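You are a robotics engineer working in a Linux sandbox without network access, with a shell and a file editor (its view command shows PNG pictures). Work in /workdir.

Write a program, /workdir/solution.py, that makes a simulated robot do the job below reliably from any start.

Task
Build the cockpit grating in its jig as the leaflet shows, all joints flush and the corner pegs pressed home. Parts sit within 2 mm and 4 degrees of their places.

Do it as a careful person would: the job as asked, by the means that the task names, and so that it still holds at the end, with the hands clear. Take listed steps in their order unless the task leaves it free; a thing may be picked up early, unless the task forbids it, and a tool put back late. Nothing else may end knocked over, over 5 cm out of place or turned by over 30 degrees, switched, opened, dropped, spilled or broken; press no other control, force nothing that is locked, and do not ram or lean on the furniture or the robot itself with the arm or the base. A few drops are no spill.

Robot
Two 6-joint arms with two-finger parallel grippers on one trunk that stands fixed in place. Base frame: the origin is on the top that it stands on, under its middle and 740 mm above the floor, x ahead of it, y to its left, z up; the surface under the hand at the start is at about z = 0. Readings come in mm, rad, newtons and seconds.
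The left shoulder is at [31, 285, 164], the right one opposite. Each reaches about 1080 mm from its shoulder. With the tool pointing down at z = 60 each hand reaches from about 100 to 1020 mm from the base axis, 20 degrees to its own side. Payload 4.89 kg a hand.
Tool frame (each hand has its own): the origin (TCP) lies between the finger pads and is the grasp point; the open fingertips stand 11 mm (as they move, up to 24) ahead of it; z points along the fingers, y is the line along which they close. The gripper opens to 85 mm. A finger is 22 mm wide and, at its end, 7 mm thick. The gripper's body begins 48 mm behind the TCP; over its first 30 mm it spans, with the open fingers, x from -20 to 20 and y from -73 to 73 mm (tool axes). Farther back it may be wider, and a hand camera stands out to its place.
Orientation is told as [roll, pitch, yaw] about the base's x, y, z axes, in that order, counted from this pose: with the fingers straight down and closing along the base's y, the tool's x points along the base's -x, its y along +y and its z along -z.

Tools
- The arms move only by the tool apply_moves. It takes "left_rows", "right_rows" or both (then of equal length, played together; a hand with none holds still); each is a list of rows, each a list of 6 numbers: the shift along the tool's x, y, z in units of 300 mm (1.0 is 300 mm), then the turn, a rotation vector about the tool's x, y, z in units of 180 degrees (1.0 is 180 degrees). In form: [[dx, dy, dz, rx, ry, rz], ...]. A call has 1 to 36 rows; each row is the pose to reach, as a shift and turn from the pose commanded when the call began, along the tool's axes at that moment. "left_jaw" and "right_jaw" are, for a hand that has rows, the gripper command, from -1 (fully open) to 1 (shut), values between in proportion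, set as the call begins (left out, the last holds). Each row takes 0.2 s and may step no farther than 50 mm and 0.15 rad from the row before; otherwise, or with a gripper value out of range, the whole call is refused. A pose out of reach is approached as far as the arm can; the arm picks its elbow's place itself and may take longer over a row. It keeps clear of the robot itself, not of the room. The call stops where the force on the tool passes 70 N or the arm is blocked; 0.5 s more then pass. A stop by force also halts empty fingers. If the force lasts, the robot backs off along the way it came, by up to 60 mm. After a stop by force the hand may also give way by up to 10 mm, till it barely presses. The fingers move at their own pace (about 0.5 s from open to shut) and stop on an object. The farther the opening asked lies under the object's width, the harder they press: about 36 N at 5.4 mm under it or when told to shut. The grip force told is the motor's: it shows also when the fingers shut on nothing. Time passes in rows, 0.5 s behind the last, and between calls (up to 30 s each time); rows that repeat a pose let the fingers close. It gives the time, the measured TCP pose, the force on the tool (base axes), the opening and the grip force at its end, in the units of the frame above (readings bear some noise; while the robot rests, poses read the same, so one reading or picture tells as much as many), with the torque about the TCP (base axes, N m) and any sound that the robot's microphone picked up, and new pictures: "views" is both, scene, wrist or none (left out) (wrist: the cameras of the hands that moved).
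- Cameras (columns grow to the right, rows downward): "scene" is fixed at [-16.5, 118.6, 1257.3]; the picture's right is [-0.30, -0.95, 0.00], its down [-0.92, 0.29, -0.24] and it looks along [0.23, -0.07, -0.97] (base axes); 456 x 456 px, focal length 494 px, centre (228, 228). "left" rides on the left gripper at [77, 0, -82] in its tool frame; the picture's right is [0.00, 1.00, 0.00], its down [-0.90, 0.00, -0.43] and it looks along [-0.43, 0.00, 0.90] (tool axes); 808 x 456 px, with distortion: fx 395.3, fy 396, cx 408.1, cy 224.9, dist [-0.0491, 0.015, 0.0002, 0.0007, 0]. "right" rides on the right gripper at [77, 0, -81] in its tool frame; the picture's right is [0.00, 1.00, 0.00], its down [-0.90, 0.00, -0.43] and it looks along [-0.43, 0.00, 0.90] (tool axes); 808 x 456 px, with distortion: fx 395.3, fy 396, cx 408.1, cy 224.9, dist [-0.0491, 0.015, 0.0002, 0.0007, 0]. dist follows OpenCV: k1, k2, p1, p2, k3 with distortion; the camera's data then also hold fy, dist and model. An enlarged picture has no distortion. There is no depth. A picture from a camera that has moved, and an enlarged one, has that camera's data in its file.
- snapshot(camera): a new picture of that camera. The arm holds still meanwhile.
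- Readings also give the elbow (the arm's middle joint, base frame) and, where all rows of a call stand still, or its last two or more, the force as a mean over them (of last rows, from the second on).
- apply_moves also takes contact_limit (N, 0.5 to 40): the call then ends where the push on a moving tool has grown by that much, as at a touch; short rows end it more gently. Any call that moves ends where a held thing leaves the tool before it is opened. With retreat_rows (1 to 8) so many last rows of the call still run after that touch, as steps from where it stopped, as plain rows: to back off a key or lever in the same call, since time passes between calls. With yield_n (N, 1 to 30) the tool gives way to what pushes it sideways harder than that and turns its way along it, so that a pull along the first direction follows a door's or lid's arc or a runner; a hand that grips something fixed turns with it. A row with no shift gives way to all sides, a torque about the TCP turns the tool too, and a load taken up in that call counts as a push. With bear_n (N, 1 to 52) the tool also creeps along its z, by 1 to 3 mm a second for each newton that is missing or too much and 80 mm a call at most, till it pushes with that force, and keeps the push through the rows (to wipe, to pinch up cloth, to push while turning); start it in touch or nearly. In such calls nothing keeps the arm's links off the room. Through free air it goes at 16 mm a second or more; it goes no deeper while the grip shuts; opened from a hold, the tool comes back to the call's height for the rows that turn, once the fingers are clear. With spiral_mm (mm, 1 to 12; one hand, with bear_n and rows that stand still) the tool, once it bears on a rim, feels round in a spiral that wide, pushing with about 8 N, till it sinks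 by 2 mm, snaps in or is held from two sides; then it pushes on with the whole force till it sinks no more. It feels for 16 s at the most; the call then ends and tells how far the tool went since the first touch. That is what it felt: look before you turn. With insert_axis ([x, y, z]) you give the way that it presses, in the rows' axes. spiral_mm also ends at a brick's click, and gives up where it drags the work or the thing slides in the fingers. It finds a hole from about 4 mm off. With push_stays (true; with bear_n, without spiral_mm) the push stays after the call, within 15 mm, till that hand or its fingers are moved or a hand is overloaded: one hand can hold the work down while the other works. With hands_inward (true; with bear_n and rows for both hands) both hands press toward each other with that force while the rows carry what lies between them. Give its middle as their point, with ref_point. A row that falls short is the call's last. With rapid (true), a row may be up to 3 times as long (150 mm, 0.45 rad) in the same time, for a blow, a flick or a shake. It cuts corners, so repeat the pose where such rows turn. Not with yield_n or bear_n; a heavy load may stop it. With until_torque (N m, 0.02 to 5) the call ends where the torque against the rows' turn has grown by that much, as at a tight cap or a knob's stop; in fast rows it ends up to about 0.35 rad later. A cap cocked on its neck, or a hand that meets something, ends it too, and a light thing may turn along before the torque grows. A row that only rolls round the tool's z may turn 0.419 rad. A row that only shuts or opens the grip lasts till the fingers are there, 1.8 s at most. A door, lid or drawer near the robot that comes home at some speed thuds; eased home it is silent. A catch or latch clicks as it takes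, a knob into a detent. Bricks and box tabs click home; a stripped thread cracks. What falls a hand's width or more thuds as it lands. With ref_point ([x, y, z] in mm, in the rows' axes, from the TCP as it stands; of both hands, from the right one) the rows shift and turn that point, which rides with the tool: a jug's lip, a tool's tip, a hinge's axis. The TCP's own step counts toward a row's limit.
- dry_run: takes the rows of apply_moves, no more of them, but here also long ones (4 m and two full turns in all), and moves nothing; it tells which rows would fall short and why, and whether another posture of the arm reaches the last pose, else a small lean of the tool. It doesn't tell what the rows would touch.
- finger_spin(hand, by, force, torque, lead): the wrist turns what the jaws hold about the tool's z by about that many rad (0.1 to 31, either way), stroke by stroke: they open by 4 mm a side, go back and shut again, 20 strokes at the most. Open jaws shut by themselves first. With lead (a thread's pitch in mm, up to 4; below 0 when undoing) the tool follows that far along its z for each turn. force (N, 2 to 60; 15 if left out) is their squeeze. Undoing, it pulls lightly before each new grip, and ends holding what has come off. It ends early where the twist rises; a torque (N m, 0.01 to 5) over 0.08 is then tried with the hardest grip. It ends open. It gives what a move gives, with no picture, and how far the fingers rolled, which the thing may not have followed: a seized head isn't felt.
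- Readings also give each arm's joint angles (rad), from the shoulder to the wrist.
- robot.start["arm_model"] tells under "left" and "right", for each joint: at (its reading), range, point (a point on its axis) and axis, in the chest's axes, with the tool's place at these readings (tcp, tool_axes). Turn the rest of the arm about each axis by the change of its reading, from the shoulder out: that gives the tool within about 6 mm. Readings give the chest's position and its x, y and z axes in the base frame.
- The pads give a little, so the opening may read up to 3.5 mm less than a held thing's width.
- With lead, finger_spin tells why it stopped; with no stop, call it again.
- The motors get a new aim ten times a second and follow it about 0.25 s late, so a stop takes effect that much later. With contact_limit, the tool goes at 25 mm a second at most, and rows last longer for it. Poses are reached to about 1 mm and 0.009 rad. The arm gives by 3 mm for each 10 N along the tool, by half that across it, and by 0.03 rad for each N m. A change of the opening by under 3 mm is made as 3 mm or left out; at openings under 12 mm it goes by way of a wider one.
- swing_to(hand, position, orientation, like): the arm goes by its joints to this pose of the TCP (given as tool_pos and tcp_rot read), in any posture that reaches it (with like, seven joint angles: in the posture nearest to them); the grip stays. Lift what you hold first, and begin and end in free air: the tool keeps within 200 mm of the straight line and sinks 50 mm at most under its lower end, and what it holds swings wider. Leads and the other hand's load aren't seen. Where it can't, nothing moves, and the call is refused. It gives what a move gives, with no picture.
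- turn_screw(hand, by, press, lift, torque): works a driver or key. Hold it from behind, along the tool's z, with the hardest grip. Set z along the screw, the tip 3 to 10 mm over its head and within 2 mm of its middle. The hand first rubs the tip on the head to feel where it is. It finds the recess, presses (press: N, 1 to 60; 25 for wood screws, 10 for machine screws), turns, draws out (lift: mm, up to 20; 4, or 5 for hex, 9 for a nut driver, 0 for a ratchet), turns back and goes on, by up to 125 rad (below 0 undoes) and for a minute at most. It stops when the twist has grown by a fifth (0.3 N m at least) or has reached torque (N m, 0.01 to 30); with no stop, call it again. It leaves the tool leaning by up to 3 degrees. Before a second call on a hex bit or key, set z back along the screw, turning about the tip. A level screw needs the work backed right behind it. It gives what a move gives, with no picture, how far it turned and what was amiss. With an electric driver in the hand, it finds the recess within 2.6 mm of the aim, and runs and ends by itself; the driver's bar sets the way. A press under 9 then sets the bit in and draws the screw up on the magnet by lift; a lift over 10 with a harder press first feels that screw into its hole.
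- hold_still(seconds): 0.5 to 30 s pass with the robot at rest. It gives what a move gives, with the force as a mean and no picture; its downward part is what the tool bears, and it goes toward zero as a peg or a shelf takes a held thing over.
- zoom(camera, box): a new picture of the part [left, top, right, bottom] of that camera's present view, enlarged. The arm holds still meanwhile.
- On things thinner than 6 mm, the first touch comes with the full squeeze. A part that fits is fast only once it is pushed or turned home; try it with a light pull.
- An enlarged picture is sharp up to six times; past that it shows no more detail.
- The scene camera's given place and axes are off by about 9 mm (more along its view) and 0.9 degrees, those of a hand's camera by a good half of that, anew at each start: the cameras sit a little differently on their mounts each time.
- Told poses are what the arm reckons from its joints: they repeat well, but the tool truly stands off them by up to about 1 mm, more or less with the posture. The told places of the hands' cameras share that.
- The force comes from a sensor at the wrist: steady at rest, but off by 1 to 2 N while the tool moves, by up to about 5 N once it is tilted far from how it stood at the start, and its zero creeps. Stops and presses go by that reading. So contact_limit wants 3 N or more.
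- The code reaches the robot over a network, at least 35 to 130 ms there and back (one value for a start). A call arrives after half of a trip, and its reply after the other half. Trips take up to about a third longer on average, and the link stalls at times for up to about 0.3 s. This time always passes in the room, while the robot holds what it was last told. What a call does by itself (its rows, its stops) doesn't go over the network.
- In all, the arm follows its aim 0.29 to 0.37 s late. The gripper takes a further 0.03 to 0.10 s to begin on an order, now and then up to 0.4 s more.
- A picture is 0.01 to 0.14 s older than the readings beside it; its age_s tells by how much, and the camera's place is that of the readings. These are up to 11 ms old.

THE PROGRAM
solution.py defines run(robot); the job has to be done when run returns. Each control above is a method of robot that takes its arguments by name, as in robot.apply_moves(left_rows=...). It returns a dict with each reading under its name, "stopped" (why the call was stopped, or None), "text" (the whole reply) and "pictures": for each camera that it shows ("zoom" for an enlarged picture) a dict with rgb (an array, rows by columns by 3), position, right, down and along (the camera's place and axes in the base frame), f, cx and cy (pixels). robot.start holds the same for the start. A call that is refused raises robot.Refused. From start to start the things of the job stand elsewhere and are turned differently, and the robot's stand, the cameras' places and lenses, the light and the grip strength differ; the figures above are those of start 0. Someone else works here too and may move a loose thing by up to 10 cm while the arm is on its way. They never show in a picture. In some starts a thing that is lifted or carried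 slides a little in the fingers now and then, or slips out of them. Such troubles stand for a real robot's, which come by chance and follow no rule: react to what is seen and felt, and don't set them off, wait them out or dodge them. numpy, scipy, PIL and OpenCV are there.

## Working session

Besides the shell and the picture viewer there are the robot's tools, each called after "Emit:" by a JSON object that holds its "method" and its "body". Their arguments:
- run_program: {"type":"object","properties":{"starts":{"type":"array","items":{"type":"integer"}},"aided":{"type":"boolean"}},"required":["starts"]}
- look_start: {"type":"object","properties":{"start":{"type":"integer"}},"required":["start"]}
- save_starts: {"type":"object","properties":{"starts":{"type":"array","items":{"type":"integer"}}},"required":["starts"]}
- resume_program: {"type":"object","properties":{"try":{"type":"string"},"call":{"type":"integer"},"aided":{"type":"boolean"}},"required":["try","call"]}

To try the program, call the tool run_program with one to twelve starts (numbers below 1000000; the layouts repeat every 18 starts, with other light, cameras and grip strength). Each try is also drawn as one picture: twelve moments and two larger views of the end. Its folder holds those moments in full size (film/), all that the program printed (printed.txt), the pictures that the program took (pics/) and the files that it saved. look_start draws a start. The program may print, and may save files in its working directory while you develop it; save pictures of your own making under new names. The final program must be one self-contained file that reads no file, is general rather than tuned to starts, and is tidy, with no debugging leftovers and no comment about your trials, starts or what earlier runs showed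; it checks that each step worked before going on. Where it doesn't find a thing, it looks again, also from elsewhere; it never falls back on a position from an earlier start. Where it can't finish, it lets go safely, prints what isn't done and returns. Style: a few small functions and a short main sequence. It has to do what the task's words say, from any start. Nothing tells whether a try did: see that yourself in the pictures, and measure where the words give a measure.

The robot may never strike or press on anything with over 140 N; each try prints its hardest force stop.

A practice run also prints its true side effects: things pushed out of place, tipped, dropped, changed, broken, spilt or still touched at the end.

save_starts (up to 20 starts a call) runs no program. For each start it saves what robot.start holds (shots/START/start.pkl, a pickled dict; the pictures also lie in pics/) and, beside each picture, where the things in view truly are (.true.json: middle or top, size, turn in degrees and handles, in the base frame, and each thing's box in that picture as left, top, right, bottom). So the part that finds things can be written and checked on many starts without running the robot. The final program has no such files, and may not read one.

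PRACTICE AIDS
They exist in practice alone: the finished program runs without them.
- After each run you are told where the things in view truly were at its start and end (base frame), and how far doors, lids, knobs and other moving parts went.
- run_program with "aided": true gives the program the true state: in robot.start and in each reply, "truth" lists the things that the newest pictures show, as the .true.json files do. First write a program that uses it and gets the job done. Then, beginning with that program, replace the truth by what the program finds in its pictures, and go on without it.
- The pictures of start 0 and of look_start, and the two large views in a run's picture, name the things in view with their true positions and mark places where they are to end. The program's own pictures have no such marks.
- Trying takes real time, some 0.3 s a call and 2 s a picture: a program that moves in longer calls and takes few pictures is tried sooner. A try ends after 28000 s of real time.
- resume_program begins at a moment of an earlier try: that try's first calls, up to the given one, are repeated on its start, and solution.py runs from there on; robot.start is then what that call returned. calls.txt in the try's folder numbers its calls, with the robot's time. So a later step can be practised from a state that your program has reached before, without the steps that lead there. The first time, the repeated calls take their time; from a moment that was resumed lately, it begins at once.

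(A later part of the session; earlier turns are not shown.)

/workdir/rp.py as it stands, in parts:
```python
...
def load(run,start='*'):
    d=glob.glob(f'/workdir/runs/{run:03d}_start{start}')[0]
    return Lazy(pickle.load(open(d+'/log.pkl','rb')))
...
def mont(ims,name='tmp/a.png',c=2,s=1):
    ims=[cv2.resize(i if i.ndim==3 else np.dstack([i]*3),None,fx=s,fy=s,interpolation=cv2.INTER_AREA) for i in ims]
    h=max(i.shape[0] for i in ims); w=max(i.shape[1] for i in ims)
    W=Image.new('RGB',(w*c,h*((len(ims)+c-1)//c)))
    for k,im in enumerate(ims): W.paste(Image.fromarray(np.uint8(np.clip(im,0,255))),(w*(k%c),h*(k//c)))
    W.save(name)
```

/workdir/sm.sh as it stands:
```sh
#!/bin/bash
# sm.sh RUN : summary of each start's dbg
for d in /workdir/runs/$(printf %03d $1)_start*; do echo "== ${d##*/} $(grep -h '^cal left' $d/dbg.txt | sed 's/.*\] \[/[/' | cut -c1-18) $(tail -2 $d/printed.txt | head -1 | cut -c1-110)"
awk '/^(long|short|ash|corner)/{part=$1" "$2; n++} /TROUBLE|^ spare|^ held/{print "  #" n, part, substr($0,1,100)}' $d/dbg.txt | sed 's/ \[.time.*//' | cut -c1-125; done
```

Emit:
{"method": "run_program", "body": {"starts": [326,327,328,329,330,331,332,333,334,335,336,337]}}

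```text
start 326: the program ran to its end; ended at 1428 s after 836 calls; force stops 0; side effects: none; picture: runs/056_start326/film.png
truly, at the start (base frame, mm): long frame rail middle [361.0, 269.0, 10.0], turned 0.0 degrees; long frame rail middle [374.0, 340.0, 10.0], turned -3.0 degrees; long batten middle [382.0, 551.0, 10.0], turned 2.0 degrees; long batten middle [451.0, 409.0, 10.0], turned 6.0 degrees; long batten middle [321.0, 469.0, 10.0], turned -6.0 degrees; short frame rail middle [165.0, 201.0, 10.0], turned -93.0 degrees; short frame rail middle [607.0, -232.0, 10.0], turned -96.0 degrees; short batten middle [307.0, -200.0, 10.0], turned 3.0 degrees; ash batten middle [252.0, -275.0, 10.0], turned -2.0 degrees; short batten middle [195.0, -131.0, 10.0], turned 3.0 degrees; ash batten middle [331.0, -346.0, 10.0], turned -3.0 degrees; short batten middle [319.0, -394.0, 10.0], turned 2.0 degrees; corner peg middle [532.0, -113.0, 5.0], turned -120.0 degrees; corner peg middle [409.0, -305.0, 5.0], turned -81.0 degrees; corner peg middle [405.0, -148.0, 5.0], turned 114.0 degrees; corner peg middle [182.0, -329.0, 5.0], turned -174.0 degrees
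truly, at the end (base frame, mm): long frame rail middle [310.0, 50.0, 25.0], turned 90.0 degrees; long frame rail middle [480.0, 50.0, 25.0], turned -90.0 degrees; long batten middle [355.0, 50.0, 25.0], turned 90.0 degrees; long batten middle [395.0, 50.0, 25.0], turned 90.0 degrees; long batten middle [435.0, 50.0, 25.0], turned -90.0 degrees; short frame rail middle [396.0, -75.0, 25.0], turned -180.0 degrees; short frame rail middle [396.0, 175.0, 25.0], turned -180.0 degrees; short batten middle [395.0, 130.0, 25.0], turned 0.0 degrees; ash batten middle [395.0, 10.0, 25.0], turned 0.0 degrees; short batten middle [395.0, -30.0, 25.0], turned 0.0 degrees; ash batten middle [395.0, 90.0, 25.0], turned 0.0 degrees; short batten middle [395.0, 50.0, 25.0], turned 180.0 degrees; corner peg middle [310.0, -75.0, 33.0], turned -83.0 degrees; corner peg middle [310.0, 175.0, 33.0], turned -83.0 degrees; corner peg middle [480.0, 175.0, 33.0], turned -85.0 degrees; corner peg middle [481.0, -75.0, 33.0], turned 101.0 degrees
short frame rail: the fingers did not close on it
The grating is built.
real 737 pics 117

start 327: the program ran to its end; ended at 1322 s after 746 calls; force stops 0; side effects: none; picture: runs/056_start327/film.png
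truly, at the start (base frame, mm): long frame rail middle [310.0, 446.0, 10.0], turned 9.0 degrees; long frame rail middle [275.0, 527.0, 10.0], turned -1.0 degrees; long batten middle [392.0, 577.0, 10.0], turned -3.0 degrees; long batten middle [394.0, 634.0, 10.0], turned -3.0 degrees; long batten middle [257.0, 777.0, 10.0], turned -4.0 degrees; short frame rail middle [168.0, 237.0, 10.0], turned 77.0 degrees; short frame rail middle [351.0, 49.0, 10.0], turned -4.0 degrees; short batten middle [352.0, -46.0, 10.0], turned 4.0 degrees; ash batten middle [179.0, -197.0, 10.0], turned 6.0 degrees; short batten middle [257.0, -97.0, 10.0], turned -173.0 degrees; ash batten middle [264.0, -150.0, 10.0], turned 0.0 degrees; short batten middle [476.0, -209.0, 10.0], turned 170.0 degrees; corner peg middle [425.0, -100.0, 5.0], turned -101.0 degrees; corner peg middle [505.0, -155.0, 5.0], turned -72.0 degrees; corner peg middle [213.0, 83.0, 5.0], turned -137.0 degrees; corner peg middle [559.0, -153.0, 5.0], turned -80.0 degrees
truly, at the end (base frame, mm): long frame rail middle [480.0, 250.0, 25.0], turned -90.0 degrees; long frame rail middle [310.0, 250.0, 25.0], turned -90.0 degrees; long batten middle [395.0, 250.0, 25.0], turned -90.0 degrees; long batten middle [355.0, 250.0, 25.0], turned -90.0 degrees; long batten middle [435.0, 250.0, 25.0], turned -90.0 degrees; short frame rail middle [396.0, 125.0, 25.0], turned 0.0 degrees; short frame rail middle [396.0, 375.0, 25.0], turned 0.0 degrees; short batten middle [395.0, 330.0, 25.0], turned 0.0 degrees; ash batten middle [395.0, 290.0, 25.0], turned 0.0 degrees; short batten middle [395.0, 170.0, 25.0], turned 180.0 degrees; ash batten middle [395.0, 210.0, 25.0], turned 0.0 degrees; short batten middle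 [395.0, 250.0, 25.0], turned 180.0 degrees; corner peg middle [310.0, 126.0, 33.0], turned 98.0 degrees; corner peg middle [310.0, 375.0, 33.0], turned 95.0 degrees; leaflet middle [689.0, 361.0, 133.0], turned -83.0 degrees
short frame rail: the right arm was held up: stopped in row 5 (right hand): the held thing left the tool; the commanded pose is now the measured one
The grating is built.
real 680 pics 110

start 328: the program ran to its end; ended at 1616 s after 915 calls; force stops 0; side effects: none; picture: runs/056_start328/film.png
truly, at the start (base frame, mm): long frame rail middle [381.0, 59.0, 10.0], turned 9.0 degrees; long frame rail middle [427.0, 222.0, 10.0], turned 4.0 degrees; long batten middle [332.0, 143.0, 10.0], turned -5.0 degrees; long batten middle [374.0, 347.0, 10.0], turned 6.0 degrees; long batten middle [400.0, 279.0, 10.0], turned 3.0 degrees; short frame rail middle [190.0, -69.0, 10.0], turned -142.0 degrees; short batten middle [287.0, -352.0, 10.0], turned -22.0 degrees; ash batten middle [317.0, -465.0, 10.0], turned 12.0 degrees; short batten middle [561.0, -327.0, 10.0], turned 95.0 degrees; ash batten middle [253.0, -549.0, 10.0], turned -4.0 degrees; short batten middle [207.0, -671.0, 10.0], turned 11.0 degrees; corner peg middle [455.0, -328.0, 5.0], turned 135.0 degrees; corner peg middle [454.0, -440.0, 5.0], turned 12.0 degrees; corner peg middle [437.0, -372.0, 5.0], turned -93.0 degrees; corner peg middle [330.0, -610.0, 5.0], turned 67.0 degrees; leaflet middle [716.0, -209.0, 133.0], turned -93.0 degrees
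truly, at the end (base frame, mm): long frame rail middle [310.0, -150.0, 25.0], turned 90.0 degrees; long frame rail middle [480.0, -150.0, 25.0], turned 90.0 degrees; long batten middle [435.0, -150.0, 25.0], turned -90.0 degrees; long batten middle [395.0, -150.0, 25.0], turned 90.0 degrees; long batten middle [355.0, -150.0, 25.0], turned 90.0 degrees; short frame rail middle [396.0, -25.0, 25.0], turned -180.0 degrees; short frame rail middle [396.0, -275.0, 25.0], turned 180.0 degrees; short batten middle [395.0, -150.0, 25.0], turned 0.0 degrees; ash batten middle [395.0, -110.0, 25.0], turned 180.0 degrees; short batten middle [395.0, -230.0, 25.0], turned 180.0 degrees; ash batten middle [395.0, -190.0, 25.0], turned 180.0 degrees; short batten middle [395.0, -70.0, 25.0], turned 0.0 degrees; corner peg middle [481.0, -275.0, 33.0], turned -90.0 degrees; corner peg middle [311.0, -275.0, 33.0], turned -39.0 degrees; corner peg middle [310.0, -25.0, 33.0], turned -80.0 degrees; corner peg middle [481.0, -25.0, 33.0], turned -80.0 degrees
short batten: the right arm was held up: stopped in row 24 (right hand): the held thing left the tool; the commanded pose is now the measured one
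corner peg: the fingers find no room beside it
corner peg: it is no longer where it was seen
The grating is built.
real 801 pics 142

start 329: the program ran to its end; ended at 1332 s after 725 calls; force stops 0; side effects: none; picture: runs/056_start329/film.png
truly, at the start (base frame, mm): long frame rail middle [306.0, 325.0, 10.0], turned 178.0 degrees; long frame rail middle [293.0, 383.0, 10.0], turned 0.0 degrees; long batten middle [303.0, 469.0, 10.0], turned 11.0 degrees; long batten middle [443.0, 558.0, 10.0], turned -1.0 degrees; long batten middle [361.0, 632.0, 10.0], turned 14.0 degrees; short frame rail middle [239.0, 184.0, 10.0], turned 83.0 degrees; short frame rail middle [295.0, -32.0, 10.0], turned 5.0 degrees; short batten middle [308.0, -83.0, 10.0], turned -1.0 degrees; ash batten middle [332.0, -151.0, 10.0], turned -6.0 degrees; short batten middle [299.0, -205.0, 10.0], turned 3.0 degrees; ash batten middle [330.0, -247.0, 10.0], turned 0.0 degrees; short batten middle [356.0, -289.0, 10.0], turned 5.0 degrees; corner peg middle [566.0, -205.0, 5.0], turned -87.0 degrees; corner peg middle [565.0, 42.0, 5.0], turned -39.0 degrees; corner peg middle [455.0, -37.0, 5.0], turned -176.0 degrees; corner peg middle [232.0, -364.0, 5.0], turned -160.0 degrees
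truly, at the end (base frame, mm): long frame rail middle [310.0, 150.0, 25.0], turned 90.0 degrees; long frame rail middle [480.0, 150.0, 25.0], turned 90.0 degrees; long batten middle [435.0, 150.0, 25.0], turned -90.0 degrees; long batten middle [395.0, 150.0, 25.0], turned -90.0 degrees; long batten middle [355.0, 150.0, 25.0], turned 90.0 degrees; short frame rail middle [395.0, 275.0, 25.0], turned 0.0 degrees; short frame rail middle [396.0, 25.0, 25.0], turned 0.0 degrees; short batten middle [395.0, 230.0, 25.0], turned 0.0 degrees; ash batten middle [395.0, 110.0, 25.0], turned 0.0 degrees; short batten middle [395.0, 150.0, 25.0], turned 0.0 degrees; ash batten middle [395.0, 190.0, 25.0], turned 0.0 degrees; short batten middle [395.0, 70.0, 25.0], turned 0.0 degrees; corner peg middle [310.0, 25.0, 33.0], turned -83.0 degrees; corner peg middle [481.0, 25.0, 33.0], turned 98.0 degrees; corner peg middle [480.0, 275.0, 33.0], turned -99.0 degrees; corner peg middle [310.0, 275.0, 33.0], turned -147.0 degrees
corner peg: it is no longer where it was seen
The grating is built.
real 668 pics 104

start 330: the program ran to its end; ended at 1877 s after 1167 calls; force stops 1, the hardest at 70 N; side effects: none; picture: runs/056_start330/film.png
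truly, at the start (base frame, mm): long frame rail middle [377.0, 166.0, 10.0], turned -4.0 degrees; long frame rail middle [370.0, 218.0, 10.0], turned 0.0 degrees; long batten middle [353.0, 258.0, 10.0], turned 0.0 degrees; long batten middle [334.0, 442.0, 10.0], turned -7.0 degrees; long batten middle [229.0, 306.0, 10.0], turned -5.0 degrees; short frame rail middle [201.0, -105.0, 10.0], turned -73.0 degrees; short frame rail middle [309.0, -235.0, 10.0], turned -1.0 degrees; short batten middle [297.0, -300.0, 10.0], turned -4.0 degrees; ash batten middle [339.0, -368.0, 10.0], turned -8.0 degrees; short batten middle [488.0, -572.0, 10.0], turned -79.0 degrees; ash batten middle [357.0, -423.0, 10.0], turned -1.0 degrees; short batten middle [299.0, -491.0, 10.0], turned 172.0 degrees; corner peg middle [295.0, -562.0, 5.0], turned -30.0 degrees; corner peg middle [584.0, -324.0, 5.0], turned 74.0 degrees; corner peg middle [439.0, -232.0, 5.0], turned -126.0 degrees; leaflet middle [665.0, -31.0, 133.0], turned -85.0 degrees
truly, at the end (base frame, mm): long frame rail middle [310.0, -50.0, 25.0], turned 90.0 degrees; long frame rail middle [480.0, -50.0, 25.0], turned 90.0 degrees; long batten middle [355.0, -50.0, 25.0], turned 90.0 degrees; long batten middle [395.0, -50.0, 25.0], turned -90.0 degrees; long batten middle [435.0, -50.0, 25.0], turned -90.0 degrees; short frame rail middle [396.0, 75.0, 25.0], turned 0.0 degrees; short frame rail middle [396.0, -175.0, 25.0], turned 0.0 degrees; short batten middle [395.0, -50.0, 25.0], turned 0.0 degrees; ash batten middle [395.0, -10.0, 25.0], turned 0.0 degrees; short batten middle [395.0, 30.0, 25.0], turned 0.0 degrees; ash batten middle [395.0, -90.0, 25.0], turned 0.0 degrees; short batten middle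 [395.0, -130.0, 25.0], turned 0.0 degrees; corner peg middle [481.0, -175.0, 33.0], turned -83.0 degrees; corner peg middle [311.0, 75.0, 33.0], turned -83.0 degrees; corner peg middle [480.0, 75.0, 33.0], turned -99.0 degrees; corner peg middle [311.0, -175.0, 33.0], turned 123.0 degrees
long frame rail: the left arm was held up: stopped in row 22 (left hand): the held thing left the tool; the commanded pose is now the measured one
The grating is built.
real 966 pics 152

start 331: the program ran to its end; ended at 1612 s after 862 calls; force stops 0; side effects: none; picture: runs/056_start331/film.png
truly, at the start (base frame, mm): long frame rail middle [383.0, 607.0, 10.0], turned -6.0 degrees; long batten middle [429.0, 407.0, 10.0], turned 173.0 degrees; long batten middle [322.0, 470.0, 10.0], turned -4.0 degrees; long batten middle [199.0, 529.0, 10.0], turned 2.0 degrees; ash batten middle [285.0, -426.0, 10.0], turned -28.0 degrees; short batten middle [260.0, -248.0, 10.0], turned 1.0 degrees; ash batten middle [280.0, -301.0, 10.0], turned 5.0 degrees; short batten middle [280.0, -344.0, 10.0], turned 0.0 degrees; corner peg middle [500.0, 87.0, 5.0], turned -127.0 degrees; corner peg middle [465.0, -74.0, 5.0], turned -96.0 degrees; corner peg middle [540.0, -238.0, 5.0], turned 17.0 degrees; corner peg middle [510.0, 19.0, 5.0], turned 30.0 degrees; leaflet middle [647.0, 63.0, 133.0], turned -91.0 degrees; bar clamp middle [670.0, 630.0, 15.0], turned 86.0 degrees
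truly, at the end (base frame, mm): long frame rail middle [260.0, 100.0, 25.0], turned 90.0 degrees; long frame rail middle [430.0, 100.0, 25.0], turned -90.0 degrees; long batten middle [385.0, 100.0, 25.0], turned 90.0 degrees; long batten middle [345.0, 100.0, 25.0], turned -90.0 degrees; long batten middle [305.0, 100.0, 25.0], turned 90.0 degrees; short frame rail middle [346.0, 225.0, 25.0], turned 0.0 degrees; short frame rail middle [345.0, -25.0, 25.0], turned 0.0 degrees; short batten middle [345.0, 100.0, 25.0], turned 0.0 degrees; ash batten middle [345.0, 140.0, 25.0], turned 0.0 degrees; short batten middle [345.0, 180.0, 25.0], turned 0.0 degrees; ash batten middle [345.0, 60.0, 25.0], turned 0.0 degrees; short batten middle [345.0, 20.0, 25.0], turned 0.0 degrees; corner peg middle [261.0, 225.0, 33.0], turned 99.0 degrees; corner peg middle [431.0, 225.0, 33.0], turned -82.0 degrees; corner peg middle [431.0, -25.0, 33.0], turned -80.0 degrees; corner peg middle [260.0, -25.0, 33.0], turned 80.0 degrees
long batten: the left arm was held up: stopped in row 21 (left hand): the held thing left the tool; the commanded pose is now the measured one
short batten: it is no longer where it was seen
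The grating is built.
real 802 pics 124

start 332: the program ran to its end; ended at 1564 s after 871 calls; force stops 0; side effects: none; picture: runs/056_start332/film.png
truly, at the start (base frame, mm): long frame rail middle [309.0, 339.0, 10.0], turned -4.0 degrees; long frame rail middle [313.0, 430.0, 10.0], turned 1.0 degrees; long batten middle [103.0, 139.0, 10.0], turned 86.0 degrees; long batten middle [320.0, 471.0, 10.0], turned 0.0 degrees; long batten middle [394.0, 539.0, 10.0], turned -14.0 degrees; short frame rail middle [235.0, -86.0, 10.0], turned -1.0 degrees; short batten middle [295.0, -150.0, 10.0], turned -2.0 degrees; ash batten middle [295.0, -193.0, 10.0], turned 1.0 degrees; short batten middle [285.0, -240.0, 10.0], turned 1.0 degrees; ash batten middle [58.0, -198.0, 10.0], turned 81.0 degrees; short batten middle [279.0, -366.0, 10.0], turned 6.0 degrees; corner peg middle [621.0, -134.0, 5.0], turned -13.0 degrees; corner peg middle [237.0, -282.0, 5.0], turned 121.0 degrees; corner peg middle [291.0, -451.0, 5.0], turned -178.0 degrees; corner peg middle [523.0, -103.0, 5.0], turned 101.0 degrees; leaflet middle [610.0, 168.0, 133.0], turned -83.0 degrees
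truly, at the end (base frame, mm): long frame rail middle [430.0, 100.0, 25.0], turned -90.0 degrees; long frame rail middle [260.0, 100.0, 25.0], turned -90.0 degrees; long batten middle [305.0, 100.0, 25.0], turned 90.0 degrees; long batten middle [345.0, 100.0, 25.0], turned -90.0 degrees; long batten middle [385.0, 100.0, 25.0], turned -90.0 degrees; short frame rail middle [346.0, -25.0, 25.0], turned 0.0 degrees; short frame rail middle [345.0, 225.0, 25.0], turned 0.0 degrees; short batten middle [345.0, 20.0, 25.0], turned 0.0 degrees; ash batten middle [345.0, 140.0, 25.0], turned 0.0 degrees; short batten middle [345.0, 100.0, 25.0], turned 0.0 degrees; ash batten middle [345.0, 60.0, 25.0], turned 0.0 degrees; short batten middle [345.0, 180.0, 25.0], turned 0.0 degrees; corner peg middle [260.0, -25.0, 33.0], turned -80.0 degrees; corner peg middle [431.0, 225.0, 33.0], turned 98.0 degrees; corner peg middle [260.0, 225.0, 33.0], turned 77.0 degrees; corner peg middle [431.0, -25.0, 33.0], turned -82.0 degrees
The grating is built.
real 806 pics 125

start 333: the program ran to its end; ended at 1411 s after 973 calls; force stops 0; side effects: none; picture: runs/056_start333/film.png
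truly, at the start (base frame, mm): long frame rail middle [345.0, 138.0, 10.0], turned 12.0 degrees; long frame rail middle [325.0, 220.0, 10.0], turned -1.0 degrees; long batten middle [383.0, 276.0, 10.0], turned -3.0 degrees; long batten middle [272.0, 347.0, 10.0], turned 6.0 degrees; long batten middle [347.0, 465.0, 10.0], turned 179.0 degrees; short frame rail middle [230.0, -84.0, 10.0], turned -71.0 degrees; short frame rail middle [258.0, -244.0, 10.0], turned -4.0 degrees; short batten middle [336.0, -293.0, 10.0], turned -1.0 degrees; ash batten middle [345.0, -349.0, 10.0], turned 0.0 degrees; short batten middle [354.0, -401.0, 10.0], turned -1.0 degrees; ash batten middle [311.0, -447.0, 10.0], turned 178.0 degrees; short batten middle [304.0, -535.0, 10.0], turned 8.0 degrees; corner peg middle [478.0, -556.0, 5.0], turned 138.0 degrees; corner peg middle [607.0, -236.0, 5.0], turned -153.0 degrees; corner peg middle [646.0, -314.0, 5.0], turned 23.0 degrees; leaflet middle [717.0, 7.0, 133.0], turned -89.0 degrees
truly, at the end (base frame, mm): long frame rail middle [310.0, -50.0, 25.0], turned 90.0 degrees; long frame rail middle [480.0, -50.0, 25.0], turned -90.0 degrees; long batten middle [355.0, -50.0, 25.0], turned -90.0 degrees; long batten middle [435.0, -50.0, 25.0], turned 90.0 degrees; long batten middle [395.0, -50.0, 25.0], turned 90.0 degrees; short frame rail middle [395.0, 75.0, 25.0], turned 0.0 degrees; short frame rail middle [395.0, -175.0, 25.0], turned 0.0 degrees; short batten middle [395.0, 30.0, 25.0], turned 0.0 degrees; ash batten middle [395.0, -10.0, 25.0], turned 0.0 degrees; short batten middle [395.0, -50.0, 25.0], turned 0.0 degrees; ash batten middle [395.0, -90.0, 25.0], turned 0.0 degrees; short batten middle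 [395.0, -130.0, 25.0], turned 0.0 degrees; corner peg middle [481.0, -175.0, 33.0], turned 148.0 degrees; corner peg middle [480.0, 75.0, 33.0], turned -97.0 degrees; corner peg middle [310.0, 75.0, 33.0], turned -83.0 degrees; corner peg middle [310.0, -175.0, 33.0], turned -81.0 degrees
The grating is built.
real 748 pics 114

start 334: the program ran to its end; ended at 2002 s after 1205 calls; force stops 0; side effects: none; picture: runs/056_start334/film.png
truly, at the start (base frame, mm): long frame rail middle [338.0, 301.0, 10.0], turned 178.0 degrees; long frame rail middle [300.0, 369.0, 10.0], turned -2.0 degrees; long batten middle [333.0, 429.0, 10.0], turned 2.0 degrees; long batten middle [149.0, 558.0, 10.0], turned -5.0 degrees; short frame rail middle [155.0, 134.0, 10.0], turned 114.0 degrees; short frame rail middle [280.0, -104.0, 10.0], turned 0.0 degrees; short batten middle [199.0, -144.0, 10.0], turned 0.0 degrees; ash batten middle [263.0, -194.0, 10.0], turned -2.0 degrees; short batten middle [296.0, -251.0, 10.0], turned 4.0 degrees; ash batten middle [285.0, -302.0, 10.0], turned 5.0 degrees; short batten middle [188.0, -463.0, 10.0], turned -105.0 degrees; corner peg middle [344.0, -67.0, 5.0], turned -98.0 degrees; corner peg middle [570.0, -240.0, 5.0], turned -13.0 degrees; corner peg middle [506.0, 81.0, 5.0], turned 75.0 degrees; corner peg middle [388.0, -387.0, 5.0], turned 57.0 degrees; leaflet middle [666.0, 133.0, 133.0], turned -89.0 degrees
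truly, at the end (base frame, mm): long frame rail middle [430.0, 100.0, 25.0], turned 90.0 degrees; long frame rail middle [260.0, 100.0, 25.0], turned -90.0 degrees; long batten middle [305.0, 100.0, 25.0], turned 90.0 degrees; long batten middle [345.0, 100.0, 25.0], turned -90.0 degrees; long batten middle [385.0, 100.0, 25.0], turned -90.0 degrees; short frame rail middle [345.0, -25.0, 25.0], turned -180.0 degrees; short frame rail middle [345.0, 225.0, 25.0], turned 0.0 degrees; short batten middle [345.0, 20.0, 25.0], turned 0.0 degrees; ash batten middle [345.0, 140.0, 25.0], turned 0.0 degrees; short batten middle [345.0, 100.0, 25.0], turned 0.0 degrees; ash batten middle [345.0, 60.0, 25.0], turned 180.0 degrees; short batten middle [345.0, 180.0, 25.0], turned 0.0 degrees; corner peg middle [260.0, -25.0, 33.0], turned 123.0 degrees; corner peg middle [260.0, 225.0, 33.0], turned -80.0 degrees; corner peg middle [431.0, -25.0, 33.0], turned 80.0 degrees; corner peg middle [430.0, 225.0, 33.0], turned -101.0 degrees
long batten: it lies otherwise between the fingers than it should
long batten: it lies otherwise between the fingers than it should
long batten: the left arm was held up: stopped in row 6 (left hand): the held thing left the tool; the commanded pose is now the measured one
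long batten: the left arm was held up: stopped in row 5 (left hand): the held thing left the tool; the commanded pose is now the measured one
ash batten: the left arm was held up: stopped in row 5 (left hand): the held thing left the tool; the commanded pose is now the measured one
The grating is built.
real 948 pics 166

start 335: the program ran to its end; ended at 1348 s after 706 calls; force stops 0; side effects: none; picture: runs/056_start335/film.png
truly, at the start (base frame, mm): long frame rail middle [322.0, 245.0, 10.0], turned 0.0 degrees; long frame rail middle [285.0, 323.0, 10.0], turned -2.0 degrees; long batten middle [370.0, 372.0, 10.0], turned 0.0 degrees; long batten middle [349.0, 414.0, 10.0], turned -2.0 degrees; long batten middle [402.0, 576.0, 10.0], turned 144.0 degrees; short frame rail middle [206.0, 74.0, 10.0], turned -63.0 degrees; short frame rail middle [273.0, -139.0, 10.0], turned -14.0 degrees; short batten middle [330.0, -206.0, 10.0], turned 0.0 degrees; ash batten middle [357.0, -247.0, 10.0], turned -1.0 degrees; short batten middle [242.0, -297.0, 10.0], turned -176.0 degrees; ash batten middle [591.0, -304.0, 10.0], turned -98.0 degrees; short batten middle [273.0, -468.0, 10.0], turned 2.0 degrees; corner peg middle [133.0, -131.0, 5.0], turned -38.0 degrees; corner peg middle [275.0, -374.0, 5.0], turned 111.0 degrees; corner peg middle [540.0, 8.0, 5.0], turned -175.0 degrees; corner peg middle [532.0, -129.0, 5.0], turned 67.0 degrees
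truly, at the end (base frame, mm): long frame rail middle [310.0, 50.0, 25.0], turned -90.0 degrees; long frame rail middle [480.0, 50.0, 25.0], turned -90.0 degrees; long batten middle [355.0, 50.0, 25.0], turned -90.0 degrees; long batten middle [395.0, 50.0, 25.0], turned -90.0 degrees; long batten middle [435.0, 50.0, 25.0], turned 90.0 degrees; short frame rail middle [396.0, -75.0, 25.0], turned 0.0 degrees; short frame rail middle [395.0, 175.0, 25.0], turned 0.0 degrees; short batten middle [395.0, 130.0, 25.0], turned 0.0 degrees; ash batten middle [395.0, 90.0, 25.0], turned 0.0 degrees; short batten middle [395.0, -30.0, 25.0], turned -180.0 degrees; ash batten middle [395.0, 10.0, 25.0], turned 180.0 degrees; short batten middle [395.0, 50.0, 25.0], turned 0.0 degrees; corner peg middle [481.0, -75.0, 33.0], turned -82.0 degrees; corner peg middle [311.0, -75.0, 33.0], turned 96.0 degrees; corner peg middle [480.0, 175.0, 33.0], turned 98.0 degrees; corner peg middle [310.0, 175.0, 33.0], turned -83.0 degrees
The grating is built.
real 655 pics 97

start 336: the program ran to its end; ended at 1974 s after 1268 calls; force stops 0; side effects: none; picture: runs/056_start336/film.png
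truly, at the start (base frame, mm): long frame rail middle [336.0, 233.0, 10.0], turned -3.0 degrees; long frame rail middle [337.0, 296.0, 10.0], turned 0.0 degrees; long batten middle [360.0, 353.0, 10.0], turned 0.0 degrees; long batten middle [423.0, 415.0, 10.0], turned -180.0 degrees; long batten middle [398.0, 574.0, 10.0], turned 53.0 degrees; short frame rail middle [181.0, 42.0, 10.0], turned 102.0 degrees; short frame rail middle [288.0, -124.0, 10.0], turned -2.0 degrees; short batten middle [254.0, -183.0, 10.0], turned -6.0 degrees; ash batten middle [228.0, -269.0, 10.0], turned 26.0 degrees; short batten middle [502.0, -299.0, 10.0], turned 83.0 degrees; ash batten middle [291.0, -388.0, 10.0], turned -3.0 degrees; short batten middle [367.0, -516.0, 10.0], turned 172.0 degrees; corner peg middle [485.0, -66.0, 5.0], turned -50.0 degrees; corner peg middle [480.0, 112.0, 5.0], turned 138.0 degrees; corner peg middle [468.0, -11.0, 5.0], turned -169.0 degrees; corner peg middle [209.0, -444.0, 5.0], turned -29.0 degrees
truly, at the end (base frame, mm): long frame rail middle [430.0, 50.0, 25.0], turned -90.0 degrees; long frame rail middle [260.0, 50.0, 25.0], turned 90.0 degrees; long batten middle [305.0, 50.0, 25.0], turned -90.0 degrees; long batten middle [385.0, 50.0, 25.0], turned 90.0 degrees; long batten middle [345.0, 50.0, 25.0], turned 90.0 degrees; short frame rail middle [345.0, 175.0, 25.0], turned 180.0 degrees; short frame rail middle [346.0, -75.0, 25.0], turned 0.0 degrees; short batten middle [345.0, 130.0, 25.0], turned 0.0 degrees; ash batten middle [345.0, 90.0, 25.0], turned 0.0 degrees; short batten middle [345.0, 50.0, 25.0], turned 0.0 degrees; ash batten middle [345.0, 10.0, 25.0], turned 0.0 degrees; short batten middle [345.0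, -30.0, 25.0], turned -180.0 degrees; corner peg middle [430.0, 175.0, 33.0], turned -98.0 degrees; corner peg middle [260.0, 175.0, 33.0], turned 99.0 degrees; corner peg middle [261.0, -75.0, 33.0], turned 97.0 degrees; corner peg middle [431.0, -75.0, 33.0], turned 76.0 degrees
long batten: the left arm was held up: out of reach
corner peg: it is no longer where it was seen
The grating is built.
real 986 pics 181

start 337: the program ran to its end; ended at 1304 s after 759 calls; force stops 0; side effects: none; picture: runs/056_start337/film.png
truly, at the start (base frame, mm): long frame rail middle [381.0, 257.0, 10.0], turned 6.0 degrees; long frame rail middle [370.0, 318.0, 10.0], turned 0.0 degrees; long batten middle [384.0, 376.0, 10.0], turned 0.0 degrees; long batten middle [394.0, 419.0, 10.0], turned 2.0 degrees; long batten middle [260.0, 486.0, 10.0], turned 178.0 degrees; short frame rail middle [227.0, 10.0, 10.0], turned -80.0 degrees; short frame rail middle [212.0, -130.0, 10.0], turned -178.0 degrees; short batten middle [587.0, -78.0, 10.0], turned -88.0 degrees; ash batten middle [330.0, -253.0, 10.0], turned 0.0 degrees; short batten middle [348.0, -299.0, 10.0], turned 4.0 degrees; ash batten middle [330.0, -347.0, 10.0], turned 0.0 degrees; short batten middle [266.0, -517.0, 10.0], turned -85.0 degrees; corner peg middle [241.0, -179.0, 5.0], turned -79.0 degrees; corner peg middle [411.0, -170.0, 5.0], turned -99.0 degrees; corner peg middle [544.0, -244.0, 5.0], turned 168.0 degrees; corner peg middle [546.0, -405.0, 5.0], turned -82.0 degrees
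truly, at the end (base frame, mm): long frame rail middle [310.0, 50.0, 25.0], turned 90.0 degrees; long frame rail middle [480.0, 50.0, 25.0], turned 90.0 degrees; long batten middle [355.0, 50.0, 25.0], turned -90.0 degrees; long batten middle [395.0, 50.0, 25.0], turned 90.0 degrees; long batten middle [435.0, 50.0, 25.0], turned 90.0 degrees; short frame rail middle [395.0, 175.0, 25.0], turned 0.0 degrees; short frame rail middle [396.0, -75.0, 25.0], turned -180.0 degrees; short batten middle [395.0, 50.0, 25.0], turned 0.0 degrees; ash batten middle [395.0, 90.0, 25.0], turned 0.0 degrees; short batten middle [395.0, -30.0, 25.0], turned 0.0 degrees; ash batten middle [395.0, 10.0, 25.0], turned 0.0 degrees; short batten middle [395.0, 130.0, 25.0], turned 0.0 degrees; corner peg middle [311.0, 175.0, 33.0], turned -98.0 degrees; corner peg middle [480.0, 175.0, 33.0], turned -98.0 degrees; corner peg middle [310.0, -75.0, 33.0], turned -97.0 degrees; corner peg middle [481.0, -75.0, 33.0], turned -98.0 degrees
short batten: it is no longer where it was seen
short batten: it lies otherwise between the fingers than it should
The grating is built.
real 683 pics 107
```

```bash
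cd /workdir
./sm.sh 56 | cut -c1-130
```

```text
== 056_start326 [395.8   50.12  15 The grating is built.
  #7 short frame TROUBLE the fingers did not close on it 49
  #15 corner peg  spare (array([-370]), array([265]))
== 056_start327 [395.08 250.65  14 The grating is built.
  #6 short frame  spare (array([-270]), array([465]))
  #6 short frame TROUBLE STOP [412.2  47.4  83.8  -0.    0.2  -4.4] [] stopped in row 5 (right hand): the held thing 
  #6 short frame  held [412.2  47.4  83.8  -0.    0.2  -4.4] [ 415.3 -270.    83.6    0.     0.     0. ] ["right join
  #6 short frame TROUBLE the right arm was held up: stopped in row 5 (right hand): the held thing left the tool; the 
  #7 short frame  held [102.1 245.5 232.9  -6.6  -5.4  -3.1] [ 20.9 726.6 455.3  -0.7  -0.5  51.3] ["left hand out of
  #7 short frame  held [102.1 245.5 232.9  -6.6  -5.4  -3.1] [-20.9 735.5 459.4  -0.5  -0.4  52.3] ["left hand out of
  #7 short frame  held [102.1 245.5 232.9  -6.6  -5.4  -3.1] [-20.9 735.5 459.4  -0.5  -0.4  52.3] ["left hand out of
  #7 short frame  held [102.1 245.5 232.9  -6.7  -5.4  -3.1] [-20.9 735.5 459.4  -0.5  -0.4  52.3] ["left hand out of
  #7 short frame  held [103.1 246.2 233.2  -6.7  -5.4  -3.1] [-20.9 735.5 459.4  -0.5  -0.4  52.3] ["left hand out of
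  #7 short frame  held [103.1 246.3 233.1  -6.6  -5.4  -3.1] [-20.9 735.5 459.4  -0.5  -0.4  52.3] ["left hand out of
  #7 short frame  held [103.1 246.3 233.2  -6.6  -5.4  -3.1] [-20.9 735.5 459.4  -0.5  -0.4  52.3] ["left hand out of
== 056_start328 [ 396.74 -149.66   The grating is built.
  #10 short batten TROUBLE STOP [ 365.6 -229.6   93.9    0.     0.2    0. ] [] stopped in row 24 (right hand): the held
  #10 short batten  held [ 365.6 -229.6   93.9    0.     0.2    0. ] [ 365.4 -229.2   93.5    0.     0.    -0.1] ["righ
  #10 short batten TROUBLE the right arm was held up: stopped in row 24 (right hand): the held thing left the tool; the
  #10 short batten TROUBLE proud 8.37
  #10 short batten  spare (array([-660]), array([65]))
  #16 corner peg TROUBLE the fingers find no room beside it 113
  #16 corner peg  spare (array([-570]), array([65]))
  #16 corner peg TROUBLE it is no longer where it was seen 133
== 056_start329 [395.04 150.67  15 The grating is built.
  #14 corner peg TROUBLE it is no longer where it was seen 85
== 056_start330 [395.79 -49.48  15 The grating is built.
  #2 long frame TROUBLE STOP [311.2  21.8  84.1   0.2  -0.1 -89.8] [] stopped in row 22 (left hand): the held thing 
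  #2 long frame  held [311.2  21.8  84.1   0.2  -0.1 -89.8] [311.   21.7  84.2   0.    0.  -90.1] ["left joints allo
  #2 long frame TROUBLE the left arm was held up: stopped in row 22 (left hand): the held thing left the tool; the c
  #2 long frame TROUBLE proud 6.55
  #2 long frame  spare (array([-725]), array([165]))
  #7 short frame  spare (array([-720]), array([165]))
  #7 short frame  spare (array([-715]), array([225]))
  #12 ash batten TROUBLE STOP [335.5 -89.2  58.8   0.1   0.2  -0.2] ['bear_n', 'insert_axis'] stopped in row 3 (right
  #12 ash batten TROUBLE FORCE [335.1 -89.4  90.7   0.2   0.2  -0.2] [] None
  #16 corner peg  spare (array([-470]), array([165]))
== 056_start331 [344.99  99.42  14 The grating is built.
  #2 long frame TROUBLE proud 5.67
  #2 long frame TROUBLE proud 5.47
  #2 long frame  spare (array([-520]), array([310]))
  #5 long batten TROUBLE STOP [356.6 231.9  84.6   0.   -0.1  83.6] [] stopped in row 21 (left hand): the held thing 
  #5 long batten  held [356.6 231.9  84.6   0.   -0.1  83.6] [305.1 200.9  83.8   0.    0.   90. ] ["left joints allo
  #5 long batten TROUBLE the left arm was held up: stopped in row 21 (left hand): the held thing left the tool; the c
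  #10 short batten TROUBLE it is no longer where it was seen 88
== 056_start332 [344.55 100.92  15 The grating is built.
  #6 short frame  spare (array([-495]), array([315]))
  #14 corner peg  spare (array([-325]), array([315]))
== 056_start333 [395.12 -50.49  14 The grating is built.
  #15 corner peg  spare (array([-470]), array([160]))
== 056_start334 [345.45  99.22  14 The grating is built.
  #3 long batten TROUBLE it lies otherwise between the fingers than it should 30
  #3 long batten TROUBLE it lies otherwise between the fingers than it should 34
  #3 long batten  spare (array([-475]), array([310]))
  #3 long batten TROUBLE STOP [243.1 558.4  84.8  -0.   46.1  -5.6] [] stopped in row 6 (left hand): the held thing l
  #3 long batten  held [243.1 558.4  84.8  -0.   46.1  -5.6] [335.3 310.   84.2   0.   45.8   0. ] ["left joints allo
  #3 long batten TROUBLE the left arm was held up: stopped in row 6 (left hand): the held thing left the tool; the co
  #3 long batten  spare (array([-475]), array([310]))
  #5 long batten TROUBLE STOP [416.  403.6  84.   -0.2   0.2 176.3] [] stopped in row 5 (left hand): the held thing l
  #5 long batten  held [416.  403.6  84.   -0.2   0.2 176.3] [305.2  28.2  84.    0.    0.   89.8] ["left joints allo
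  #5 long batten TROUBLE the left arm was held up: stopped in row 5 (left hand): the held thing left the tool; the co
  #8 short batten  spare (array([-480]), array([310]))
  #12 ash batten TROUBLE STOP [ 314.8 -283.    93.7   -0.1    0.1    4.4] [] stopped in row 5 (left hand): the held t
  #12 ash batten  held [ 314.8 -283.    93.7   -0.1    0.1    4.4] [314.4  59.3  93.4   0.    0.   -0.2] ["left joint
  #12 ash batten TROUBLE the left arm was held up: stopped in row 5 (left hand): the held thing left the tool; the co
  #16 corner peg  spare (array([-320]), array([310]))
== 056_start335 [395.11  50.7   15 The grating is built.
== 056_start336 [345.21  50.21  15 The grating is built.
  #3 long batten  held [275.  385.8  84.   -0.4   0.4   5.7] [385.2 -20.7  83.8   0.    0.   90. ] ["left hand out of
  #3 long batten  held [275.1 385.8  84.   -0.4   0.4   5.7] [385.2 -20.7  83.8   0.    0.   90. ] ["left hand out of
  #3 long batten  held [275.1 385.8  84.1  -0.4   0.4   5.7] [385.2 -20.7  83.8   0.    0.   90. ] ["left hand out of
  #3 long batten  held [275.1 385.8  84.   -0.4   0.4   5.7] [385.2 -20.7  83.8   0.    0.   90. ] ["left hand out of
  #3 long batten  held [275.1 385.8  84.   -0.4   0.4   5.7] [385.2 -20.7  83.8   0.    0.   90. ] ["left hand out of
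  #3 long batten  held [275.1 385.8  84.   -0.4   0.4   5.7] [385.2 -20.7  83.8   0.    0.   90. ] ["left hand out of
  #3 long batten  held [275.1 385.8  84.1  -0.4   0.4   5.7] [385.2 -20.7  83.8   0.    0.   90. ] ["left hand out of
  #3 long batten TROUBLE the left arm was held up: out of reach 30
  #6 short frame  spare (array([-585]), array([265]))
  #7 short frame  spare (array([-585]), array([265]))
  #7 short frame  spare (array([-580]), array([325]))
  #15 corner peg  spare (array([-370]), array([265]))
  #16 corner peg  spare (array([-370]), array([265]))
  #16 corner peg TROUBLE it is no longer where it was seen 158
  #16 corner peg  spare (array([-375]), array([265]))
== 056_start337 [394.06  49.87  14 The grating is built.
  #8 short batten TROUBLE it is no longer where it was seen 56
  #8 short batten TROUBLE it lies otherwise between the fingers than it should 60
```

```bash
cd /workdir && grep -vE "^  dry|^  jig" runs/056_start330/dbg.txt | cut -c1-175 | sed -n '6,50p'
```

```text
long frame rail [  0. -85.]
 hints long frame rail [371. 218.] [377. 166.] [ 251. -233.]
 examine 16 0 [369.9 219.1   1.2   0.8  -0.   -0.1] 0.82 True
 plan left [369.9 218.9   0.    0.    0.  179.9] [-71.   0.   0.] doubt 2.0 slot [481.   21.3  43.8   0.    0.  -90.1]
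 hover [-0.6  0.7  2.2  0.   0.  -0. ] 0.85 True 18
 sunk [-0.1 -0.  -0.3  0.  -0.1 -0.2]
 grip 27.9 [0.4 0.1 0.3]
 inhand [ 0.3  1.   0.5  0.   0.2 -0. ] 0.89 True 135 20
 laid [ 0.   0.2  1.2 -0.2  0.1  0.1]
 press 0.31
 press 0.11
long frame rail [ 0. 85.]
 hints long frame rail [377. 166.] [ 251. -233.]
 examine 21 0 [377.2 166.3  -0.    0.7  -0.2  -4.1] 0.83 True
 plan left [377.2 166.2   0.    0.    0.   -4.1] [-71.   0.   0.] doubt 0.0 slot [311.   21.7  43.8   0.    0.  -90.1]
 hover [ 1.1 -0.1  0.6  0.   0.  -0. ] 0.88 True 23
 sunk [ 0.  -0.1 -0.5 -0.3 -0.1  0.1]
 grip 27.9 [ 0.1 -0.3  0.2]
TROUBLE STOP [311.2  21.8  84.1   0.2  -0.1 -89.8] [] stopped in row 22 (left hand): the held thing left the tool; the commanded pose 
 held [311.2  21.8  84.1   0.2  -0.1 -89.8] [311.   21.7  84.2   0.    0.  -90.1] ["left joints allow a turn about the tool's z of: [2.094, -3.84]", 'stopped in row 22 (left h
TROUBLE the left arm was held up: stopped in row 22 (left hand): the held thing left the tool; the commanded pose is now the measured one 25 ['time: 189.3\n', 'time: 72.4\nl']
 examine 25 0 [307.5 -46.7  19.2  -3.7   1.4 -88.9] 0.83 True
 press 1.05
  bear 0.95 [-4.4 -1.9 14.7] False
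 press 6.95
  bear 6.65 [-2.7 -3.3 15.8] False
  bear 6.55 [-4.6 -6.6 31.6] False
TROUBLE proud 6.55
 spare (array([-725]), array([165]))
 plan right [308.1 -46.7  19.2  -0.    1.4 -88.9] [20.  0.  0.] doubt 0.0 slot [415.8 165.   28.7   0.    0.    0. ]
 hover [ 0.   0.3 -0.7  0.   0.   0.1] 0.84 True 35
 sunk [-0.3  0.1 -0.5 -0.   0.   0.2]
 grip 27.9 [-0.9  0.2  0.3]
 examine 36 0 [396.6 166.2   0.    0.3  -0.3   0.1] 0.84 True
 plan left [396.5 166.1   0.    0.    0.    0.1] [-71.   0.   0.] doubt 0.0 slot [ 310.6 -120.3   43.8    0.     0.    89.9]
 hover [ 1.4 -0.1  0.3  0.   0.  -0. ] 0.89 True 38
 sunk [-0.5  0.4 -0.3  0.1  0.1  0. ]
 grip 27.9 [-0.5  0.2  0.3]
 inhand [-1.2 -0.8 -0.2 -0.1  0.7 -0.1] 0.9 True 141 40
 laid [-0.8 -0.6  0.4 -0.   0.2  0.2]
 press 0.31
 press 0.11
long batten [  0. -40.]
 hints long batten [227. 307.] [339. 447.] [357. 259.] [201. 270.] [ 89. 825.] [158. 685.]
 examine 41 0 [229.  306.9   0.2  -0.7  -0.3  -5.5] 0.87 True
```

```bash
cd /workdir && grep -B9 -A8 "TROUBLE STOP.*bear_n" runs/056_start330/dbg.txt | cut -c1-220; echo; grep -m1 -B8 -A1 "^ held" runs/056_start336/dbg.txt | cut -c1-420; echo; grep -B7 -A1 -m2 "^ held \[102" runs/056_start327/dbg.txt | cut -c1-420 | head -10; echo; awk '/^long frame/{n++} n==2' runs/056_start331/dbg.txt | head -24 | cut -c1-140
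```

```text
 inhand [ 1.3  0.5  0.7 -0.   3.1 -0.9] 0.85 True 93 113
 laid [ 0.2  0.2 11.9  0.   0.1 -0.4]
 felt [-0.4 -0.9  9.8  1.  -0.1 -0.1]
 felt [ 0.4  0.7  9.4 -0.3  0.2 -1.7]
 inhand [ 1.5  1.1  0.4 -0.   1.5  0.2] 0.83 True 89 114
 laid [ 0.2 -0.1  7.8  0.2  0.2 -0.1]
 press 0.95
 press 4.45
  bear 4.15 [-3.3 -1.7 14.4] False
TROUBLE STOP [335.5 -89.2  58.8   0.1   0.2  -0.2] ['bear_n', 'insert_axis'] stopped in row 3 (right hand): the force on the tool passed its limit at 70 N (t
  bear -0.25 [-1.2  0.5  1.8] False
TROUBLE FORCE [335.1 -89.4  90.7   0.2   0.2  -0.2] [] None
corner peg [125. -85.]
 hints corner peg [ 432. -219.] [ 439. -234.] [ 294. -560.] [  96. -304.] [ 585. -324.] [670. 336.]
 examine 115 1 [ 438.5 -230.9   -0.1   -0.2   -2.   -39.5] 0.88 True
 plan right [ 438.4 -230.7    0.     0.     0.   140.5] [-11.   0.   0.] doubt 0.0 slot [394.9 165.7  99.8   0.  -45.   90. ]
 hover [ 0.2  0.5 -1.1  0.   0.   0.6] 0.89 True 117
 sunk [ 0.4  0.5 -0.1  0.   0.2  0.1]

 press -0.14
long batten [  0. -40.]
 hints long batten [426. 417.] [399. 576.] [356. 351.] [711. 904.] [617. 784.]
 examine 26 0 [423.  416.   -0.3   2.2  -0.1   0. ] 0.91 True
 plan left [423.  415.6   0.    0.    0.    0. ] [-71.   0.   0.] doubt 0.0 slot [385.2 -20.8  44.2   0.    0.   90. ]
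 hover [ 0.7  0.   1.5  0.   0.  -0.1] 0.91 True 28
 sunk [-0.2 -0.3  0.3 -0.1  0.1  0.1]
 grip 18.0 [0.6 0.1 0.7]
 held [275.  385.8  84.   -0.4   0.4   5.7] [385.2 -20.7  83.8   0.    0.   90. ] ["left hand out of reach, approached as far as the arm can: row 7 (row 7: the arm would meet the robot's body; short by 33.0 mm and 0.105 rad)", "left joints allow a turn about the tool's z of: [2.618, 0.0]"]
 held [275.1 385.8  84.   -0.4   0.4   5.7] [385.2 -20.7  83.8   0.    0.   90. ] ["left hand out of reach, approached as far as the arm can: row 1 (row 1: the arm would meet the robot's body; short by 33.0 mm and 0.105 rad)", "left joints allow a turn about the tool's z of: [2.618, 0.0]"]

 laid [-0.2  0.8  5.9  0.2 -0.2 -0.2]
 press -0.21
 press -0.31
short frame rail [-125.    0.]
 hints short frame rail [352.  51.] [166. 238.]
 examine 57 2 [175.9 259.4  11.7 -26.3   0.2  77.3] 0.72 False
 nothing at [352.  51.   0.   0.   0.  -4.] 57
 held [102.1 245.5 232.9  -6.6  -5.4  -3.1] [ 20.9 726.6 455.3  -0.7  -0.5  51.3] ["left hand out of reach, approached as far as the arm can: row 2 (row 2: the arm would meet the robot's body; short by 43.0 mm and 0.035 rad)", "left joints allow a turn about the tool's z of: [0.873, 0.0]"]
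 held [102.1 245.5 232.9  -6.6  -5.4  -3.1] [-20.9 735.5 459.4  -0.5  -0.4  52.3] ["left hand out of reach, approached as far as the arm can: row 1 (row 1: the arm would meet the robot's body; short by 43.0 mm and 0.035 rad)", "left joints allow a turn about the tool's z of: [0.873, 0.0]"]
 held [102.1 245.5 232.9  -6.6  -5.4  -3.1] [-20.9 735.5 459.4  -0.5  -0.4  52.3] ["left hand out of reach, approached as far as the arm can: row 1 (row 1: the arm would meet the robot's body; short by 43.0 mm and 0.035 rad)", "left joints allow a turn about the tool's z of: [0.873, 0.0]"]

long frame rail [ 0. 85.]
 hints long frame rail [191.   4.]
 examine 21 2 [188.1  -3.4  -0.1   0.3  -0.1 -81.8] 0.53 False
  dry left  row 4, 5 (row 4: the arm would meet the robot's body; short by 152.0 mm and 0.087 rad; no clear posture reaches the last p
 examine 21 0 [ 74.6 239.7  -0.6  -4.2   0.3  33.9] 0.82 True
  dry left  row 4 (row 4: the arm would meet the robot's body; short by 27.0 mm and 0.0 rad; no clear posture reaches the last pose fr
  dry left  row 5, 6 (row 5: the arm would meet the robot's body; short by 25.0 mm and 0.192 rad; no clear posture reaches the last po
  dry right : row 8, 9, 10, 11 (row 8: the arm would meet the robot's body; short by 29.0 mm and 0.017 rad; another posture of the arm 
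  dry left  row 8 (row 8: the arm would meet the robot's body; short by 4.0 mm and 0.0 rad; no clear posture reaches the last pose fro
  dry left  row 7, 8 (row 7: the arm would meet the robot's body; short by 29.0 mm and 0.017 rad; no clear posture reaches the last po
  dry right : row 11 (row 11: the arm would meet the robot's body; short by 20.0 mm and 0.0 rad; no clear posture reaches the last pose
  dry left  row 7, 8 (row 7: the arm would meet the robot's body; short by 35.0 mm and 0.105 rad; no clear posture reaches the last po
  dry left  row 9 (row 9: the arm would meet the robot's body; short by 4.0 mm and 0.0 rad; no clear posture reaches the last pose fro
  dry right : row 8, 9, 10 (row 8: the arm would meet the robot's body; short by 82.0 mm and 0.087 rad; another posture of the arm reac
  dry right : row 11 (row 11: the arm would meet the robot's body; short by 47.0 mm and 0.0 rad; no clear posture reaches the last pose
 plan left [ 74.2 240.4   0.    0.    0.   33.9] [-126.    0.    0.] doubt 0.0 slot [259.9 -26.5  43.6   0.    0.   90. ]
 hover [ 0.2 -0.5  0.8  0.   0.  -0.1] 0.87 True 24
 sunk [-0.5 -0.1 -0.4  0.1  0.3 -0.1]
 grip 27.9 [-0.2  0.8  0. ]
 inhand [ 6.9 -0.3 -0.1  0.  -0.1 -0.2] 0.72 True 51 26
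 laid [ 0.3 -0.1  5.2  0.  -0.1 -0.1]
 press 5.97
  bear 5.77 [-1.9  4.1 14.3] False
  bear 5.67 [-5.2  8.8 30. ] False
```

```bash
cd /workdir && grep -B6 "lies otherwise" runs/056_start334/dbg.txt runs/056_start337/dbg.txt -h | grep -v dry | cut -c1-140; grep -h -B5 "did not close" runs/056_start326/dbg.txt | cut -c1-140; grep -h -B5 "no room" runs/056_start328/dbg.txt | cut -c1-140
cat > t1.py <<'E'
from rp import *
V=load(56,334); ims=[V[29].rgb,V[33].rgb]; del V
V=load(56,337); ims+=[V[58].rgb,V[59].rgb]
mont(ims,c=2,s=0.8)
E
python3 t1.py
```

```text
 plan left [148.3 558.5   0.    0.    0.  174.8] [-126.    0.    0.] doubt 0.0 slot [385.1 -26.9  43.9   0.    0.   89.8]
 hover [-0.1  0.1  0.2  0.   0.  -0. ] 0.88 True 28
 sunk [ 0.2  0.9  0.2  0.2 -0.2  0.2]
 grip 17.9 [-0.4  0.5  0.4]
TROUBLE it lies otherwise between the fingers than it should 30 ['time: 281.6\n', 'time: 82.0\nl']
--
 plan left [148.6 558.4   0.    0.    0.  174.7] [-126.    0.    0.] doubt 3.0 slot [385.1 -26.9  43.9   0.    0.   89.8]
 hover [ 0.2 -0.2  0.   0.   0.  -0. ] 0.87 True 32
 sunk [-0.5 -0.3 -0.1  0.1  0.  -0.1]
 grip 17.9 [-0.7  0.6  0.5]
TROUBLE it lies otherwise between the fingers than it should 34 ['time: 326.2\n', 'time: 82.0\nl']
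--
 plan right [ 267.6 -517.7    0.     0.     0.    95.4] [-60.   0.   0.] doubt 0.12 slot [455.4 129.6  52.9   0.    0.  180. ]
 hover [ 0.5  0.8  0.4  0.   0.  -0.3] 0.78 True 58
 sunk [-0.3  0.5  0.4 -0.1  0.3  0.2]
 grip 18.0 [ 0.1 -0.1  0.5]
TROUBLE it lies otherwise between the fingers than it should 60 ['time: 454.2\n', 'time: 569.9\n']
 examine 46 0 [166.5 200.1  -1.1  -2.3   0.1  87.2] 0.88 True
 plan left [166.1 200.1   0.    0.    0.   87.2] [-31.   0.   0.] doubt 0.0 slot [364.8 -74.9  52.8   0.    0.    0. ]
 hover [0.4 0.6 0.5 0.  0.  0. ] 0.9 True 48
 sunk [-0.3  0.2 -0.2 -0.2  0.1 -0. ]
 grip 0.0 [ 0.3 -0.2  0. ]
TROUBLE the fingers did not close on it 49 ['time: 489.7\n', 'time: 459.8\n']
 hints corner peg [ 455. -441.] [692. 453.] [ 479. -448.]
 examine 110 1 [ 455.2 -440.9   -2.2    0.4   -4.8  -81.4] 0.82 True
 plan right [ 455.1 -440.5    0.     0.     0.   -81.4] [-11.   0.   0.] doubt 1.99 slot [397.2  65.4  99.8   0.  -45.   90. ]
 hover [ 0.9  0.2 -1.1  0.   0.  -0.9] 0.87 True 112
 sunk [-0.   0.  -9.5  0.  -0.2 -0.1]
TROUBLE the fingers find no room beside it 113 ['time: 1331.8', 'time: 1353.1']
```

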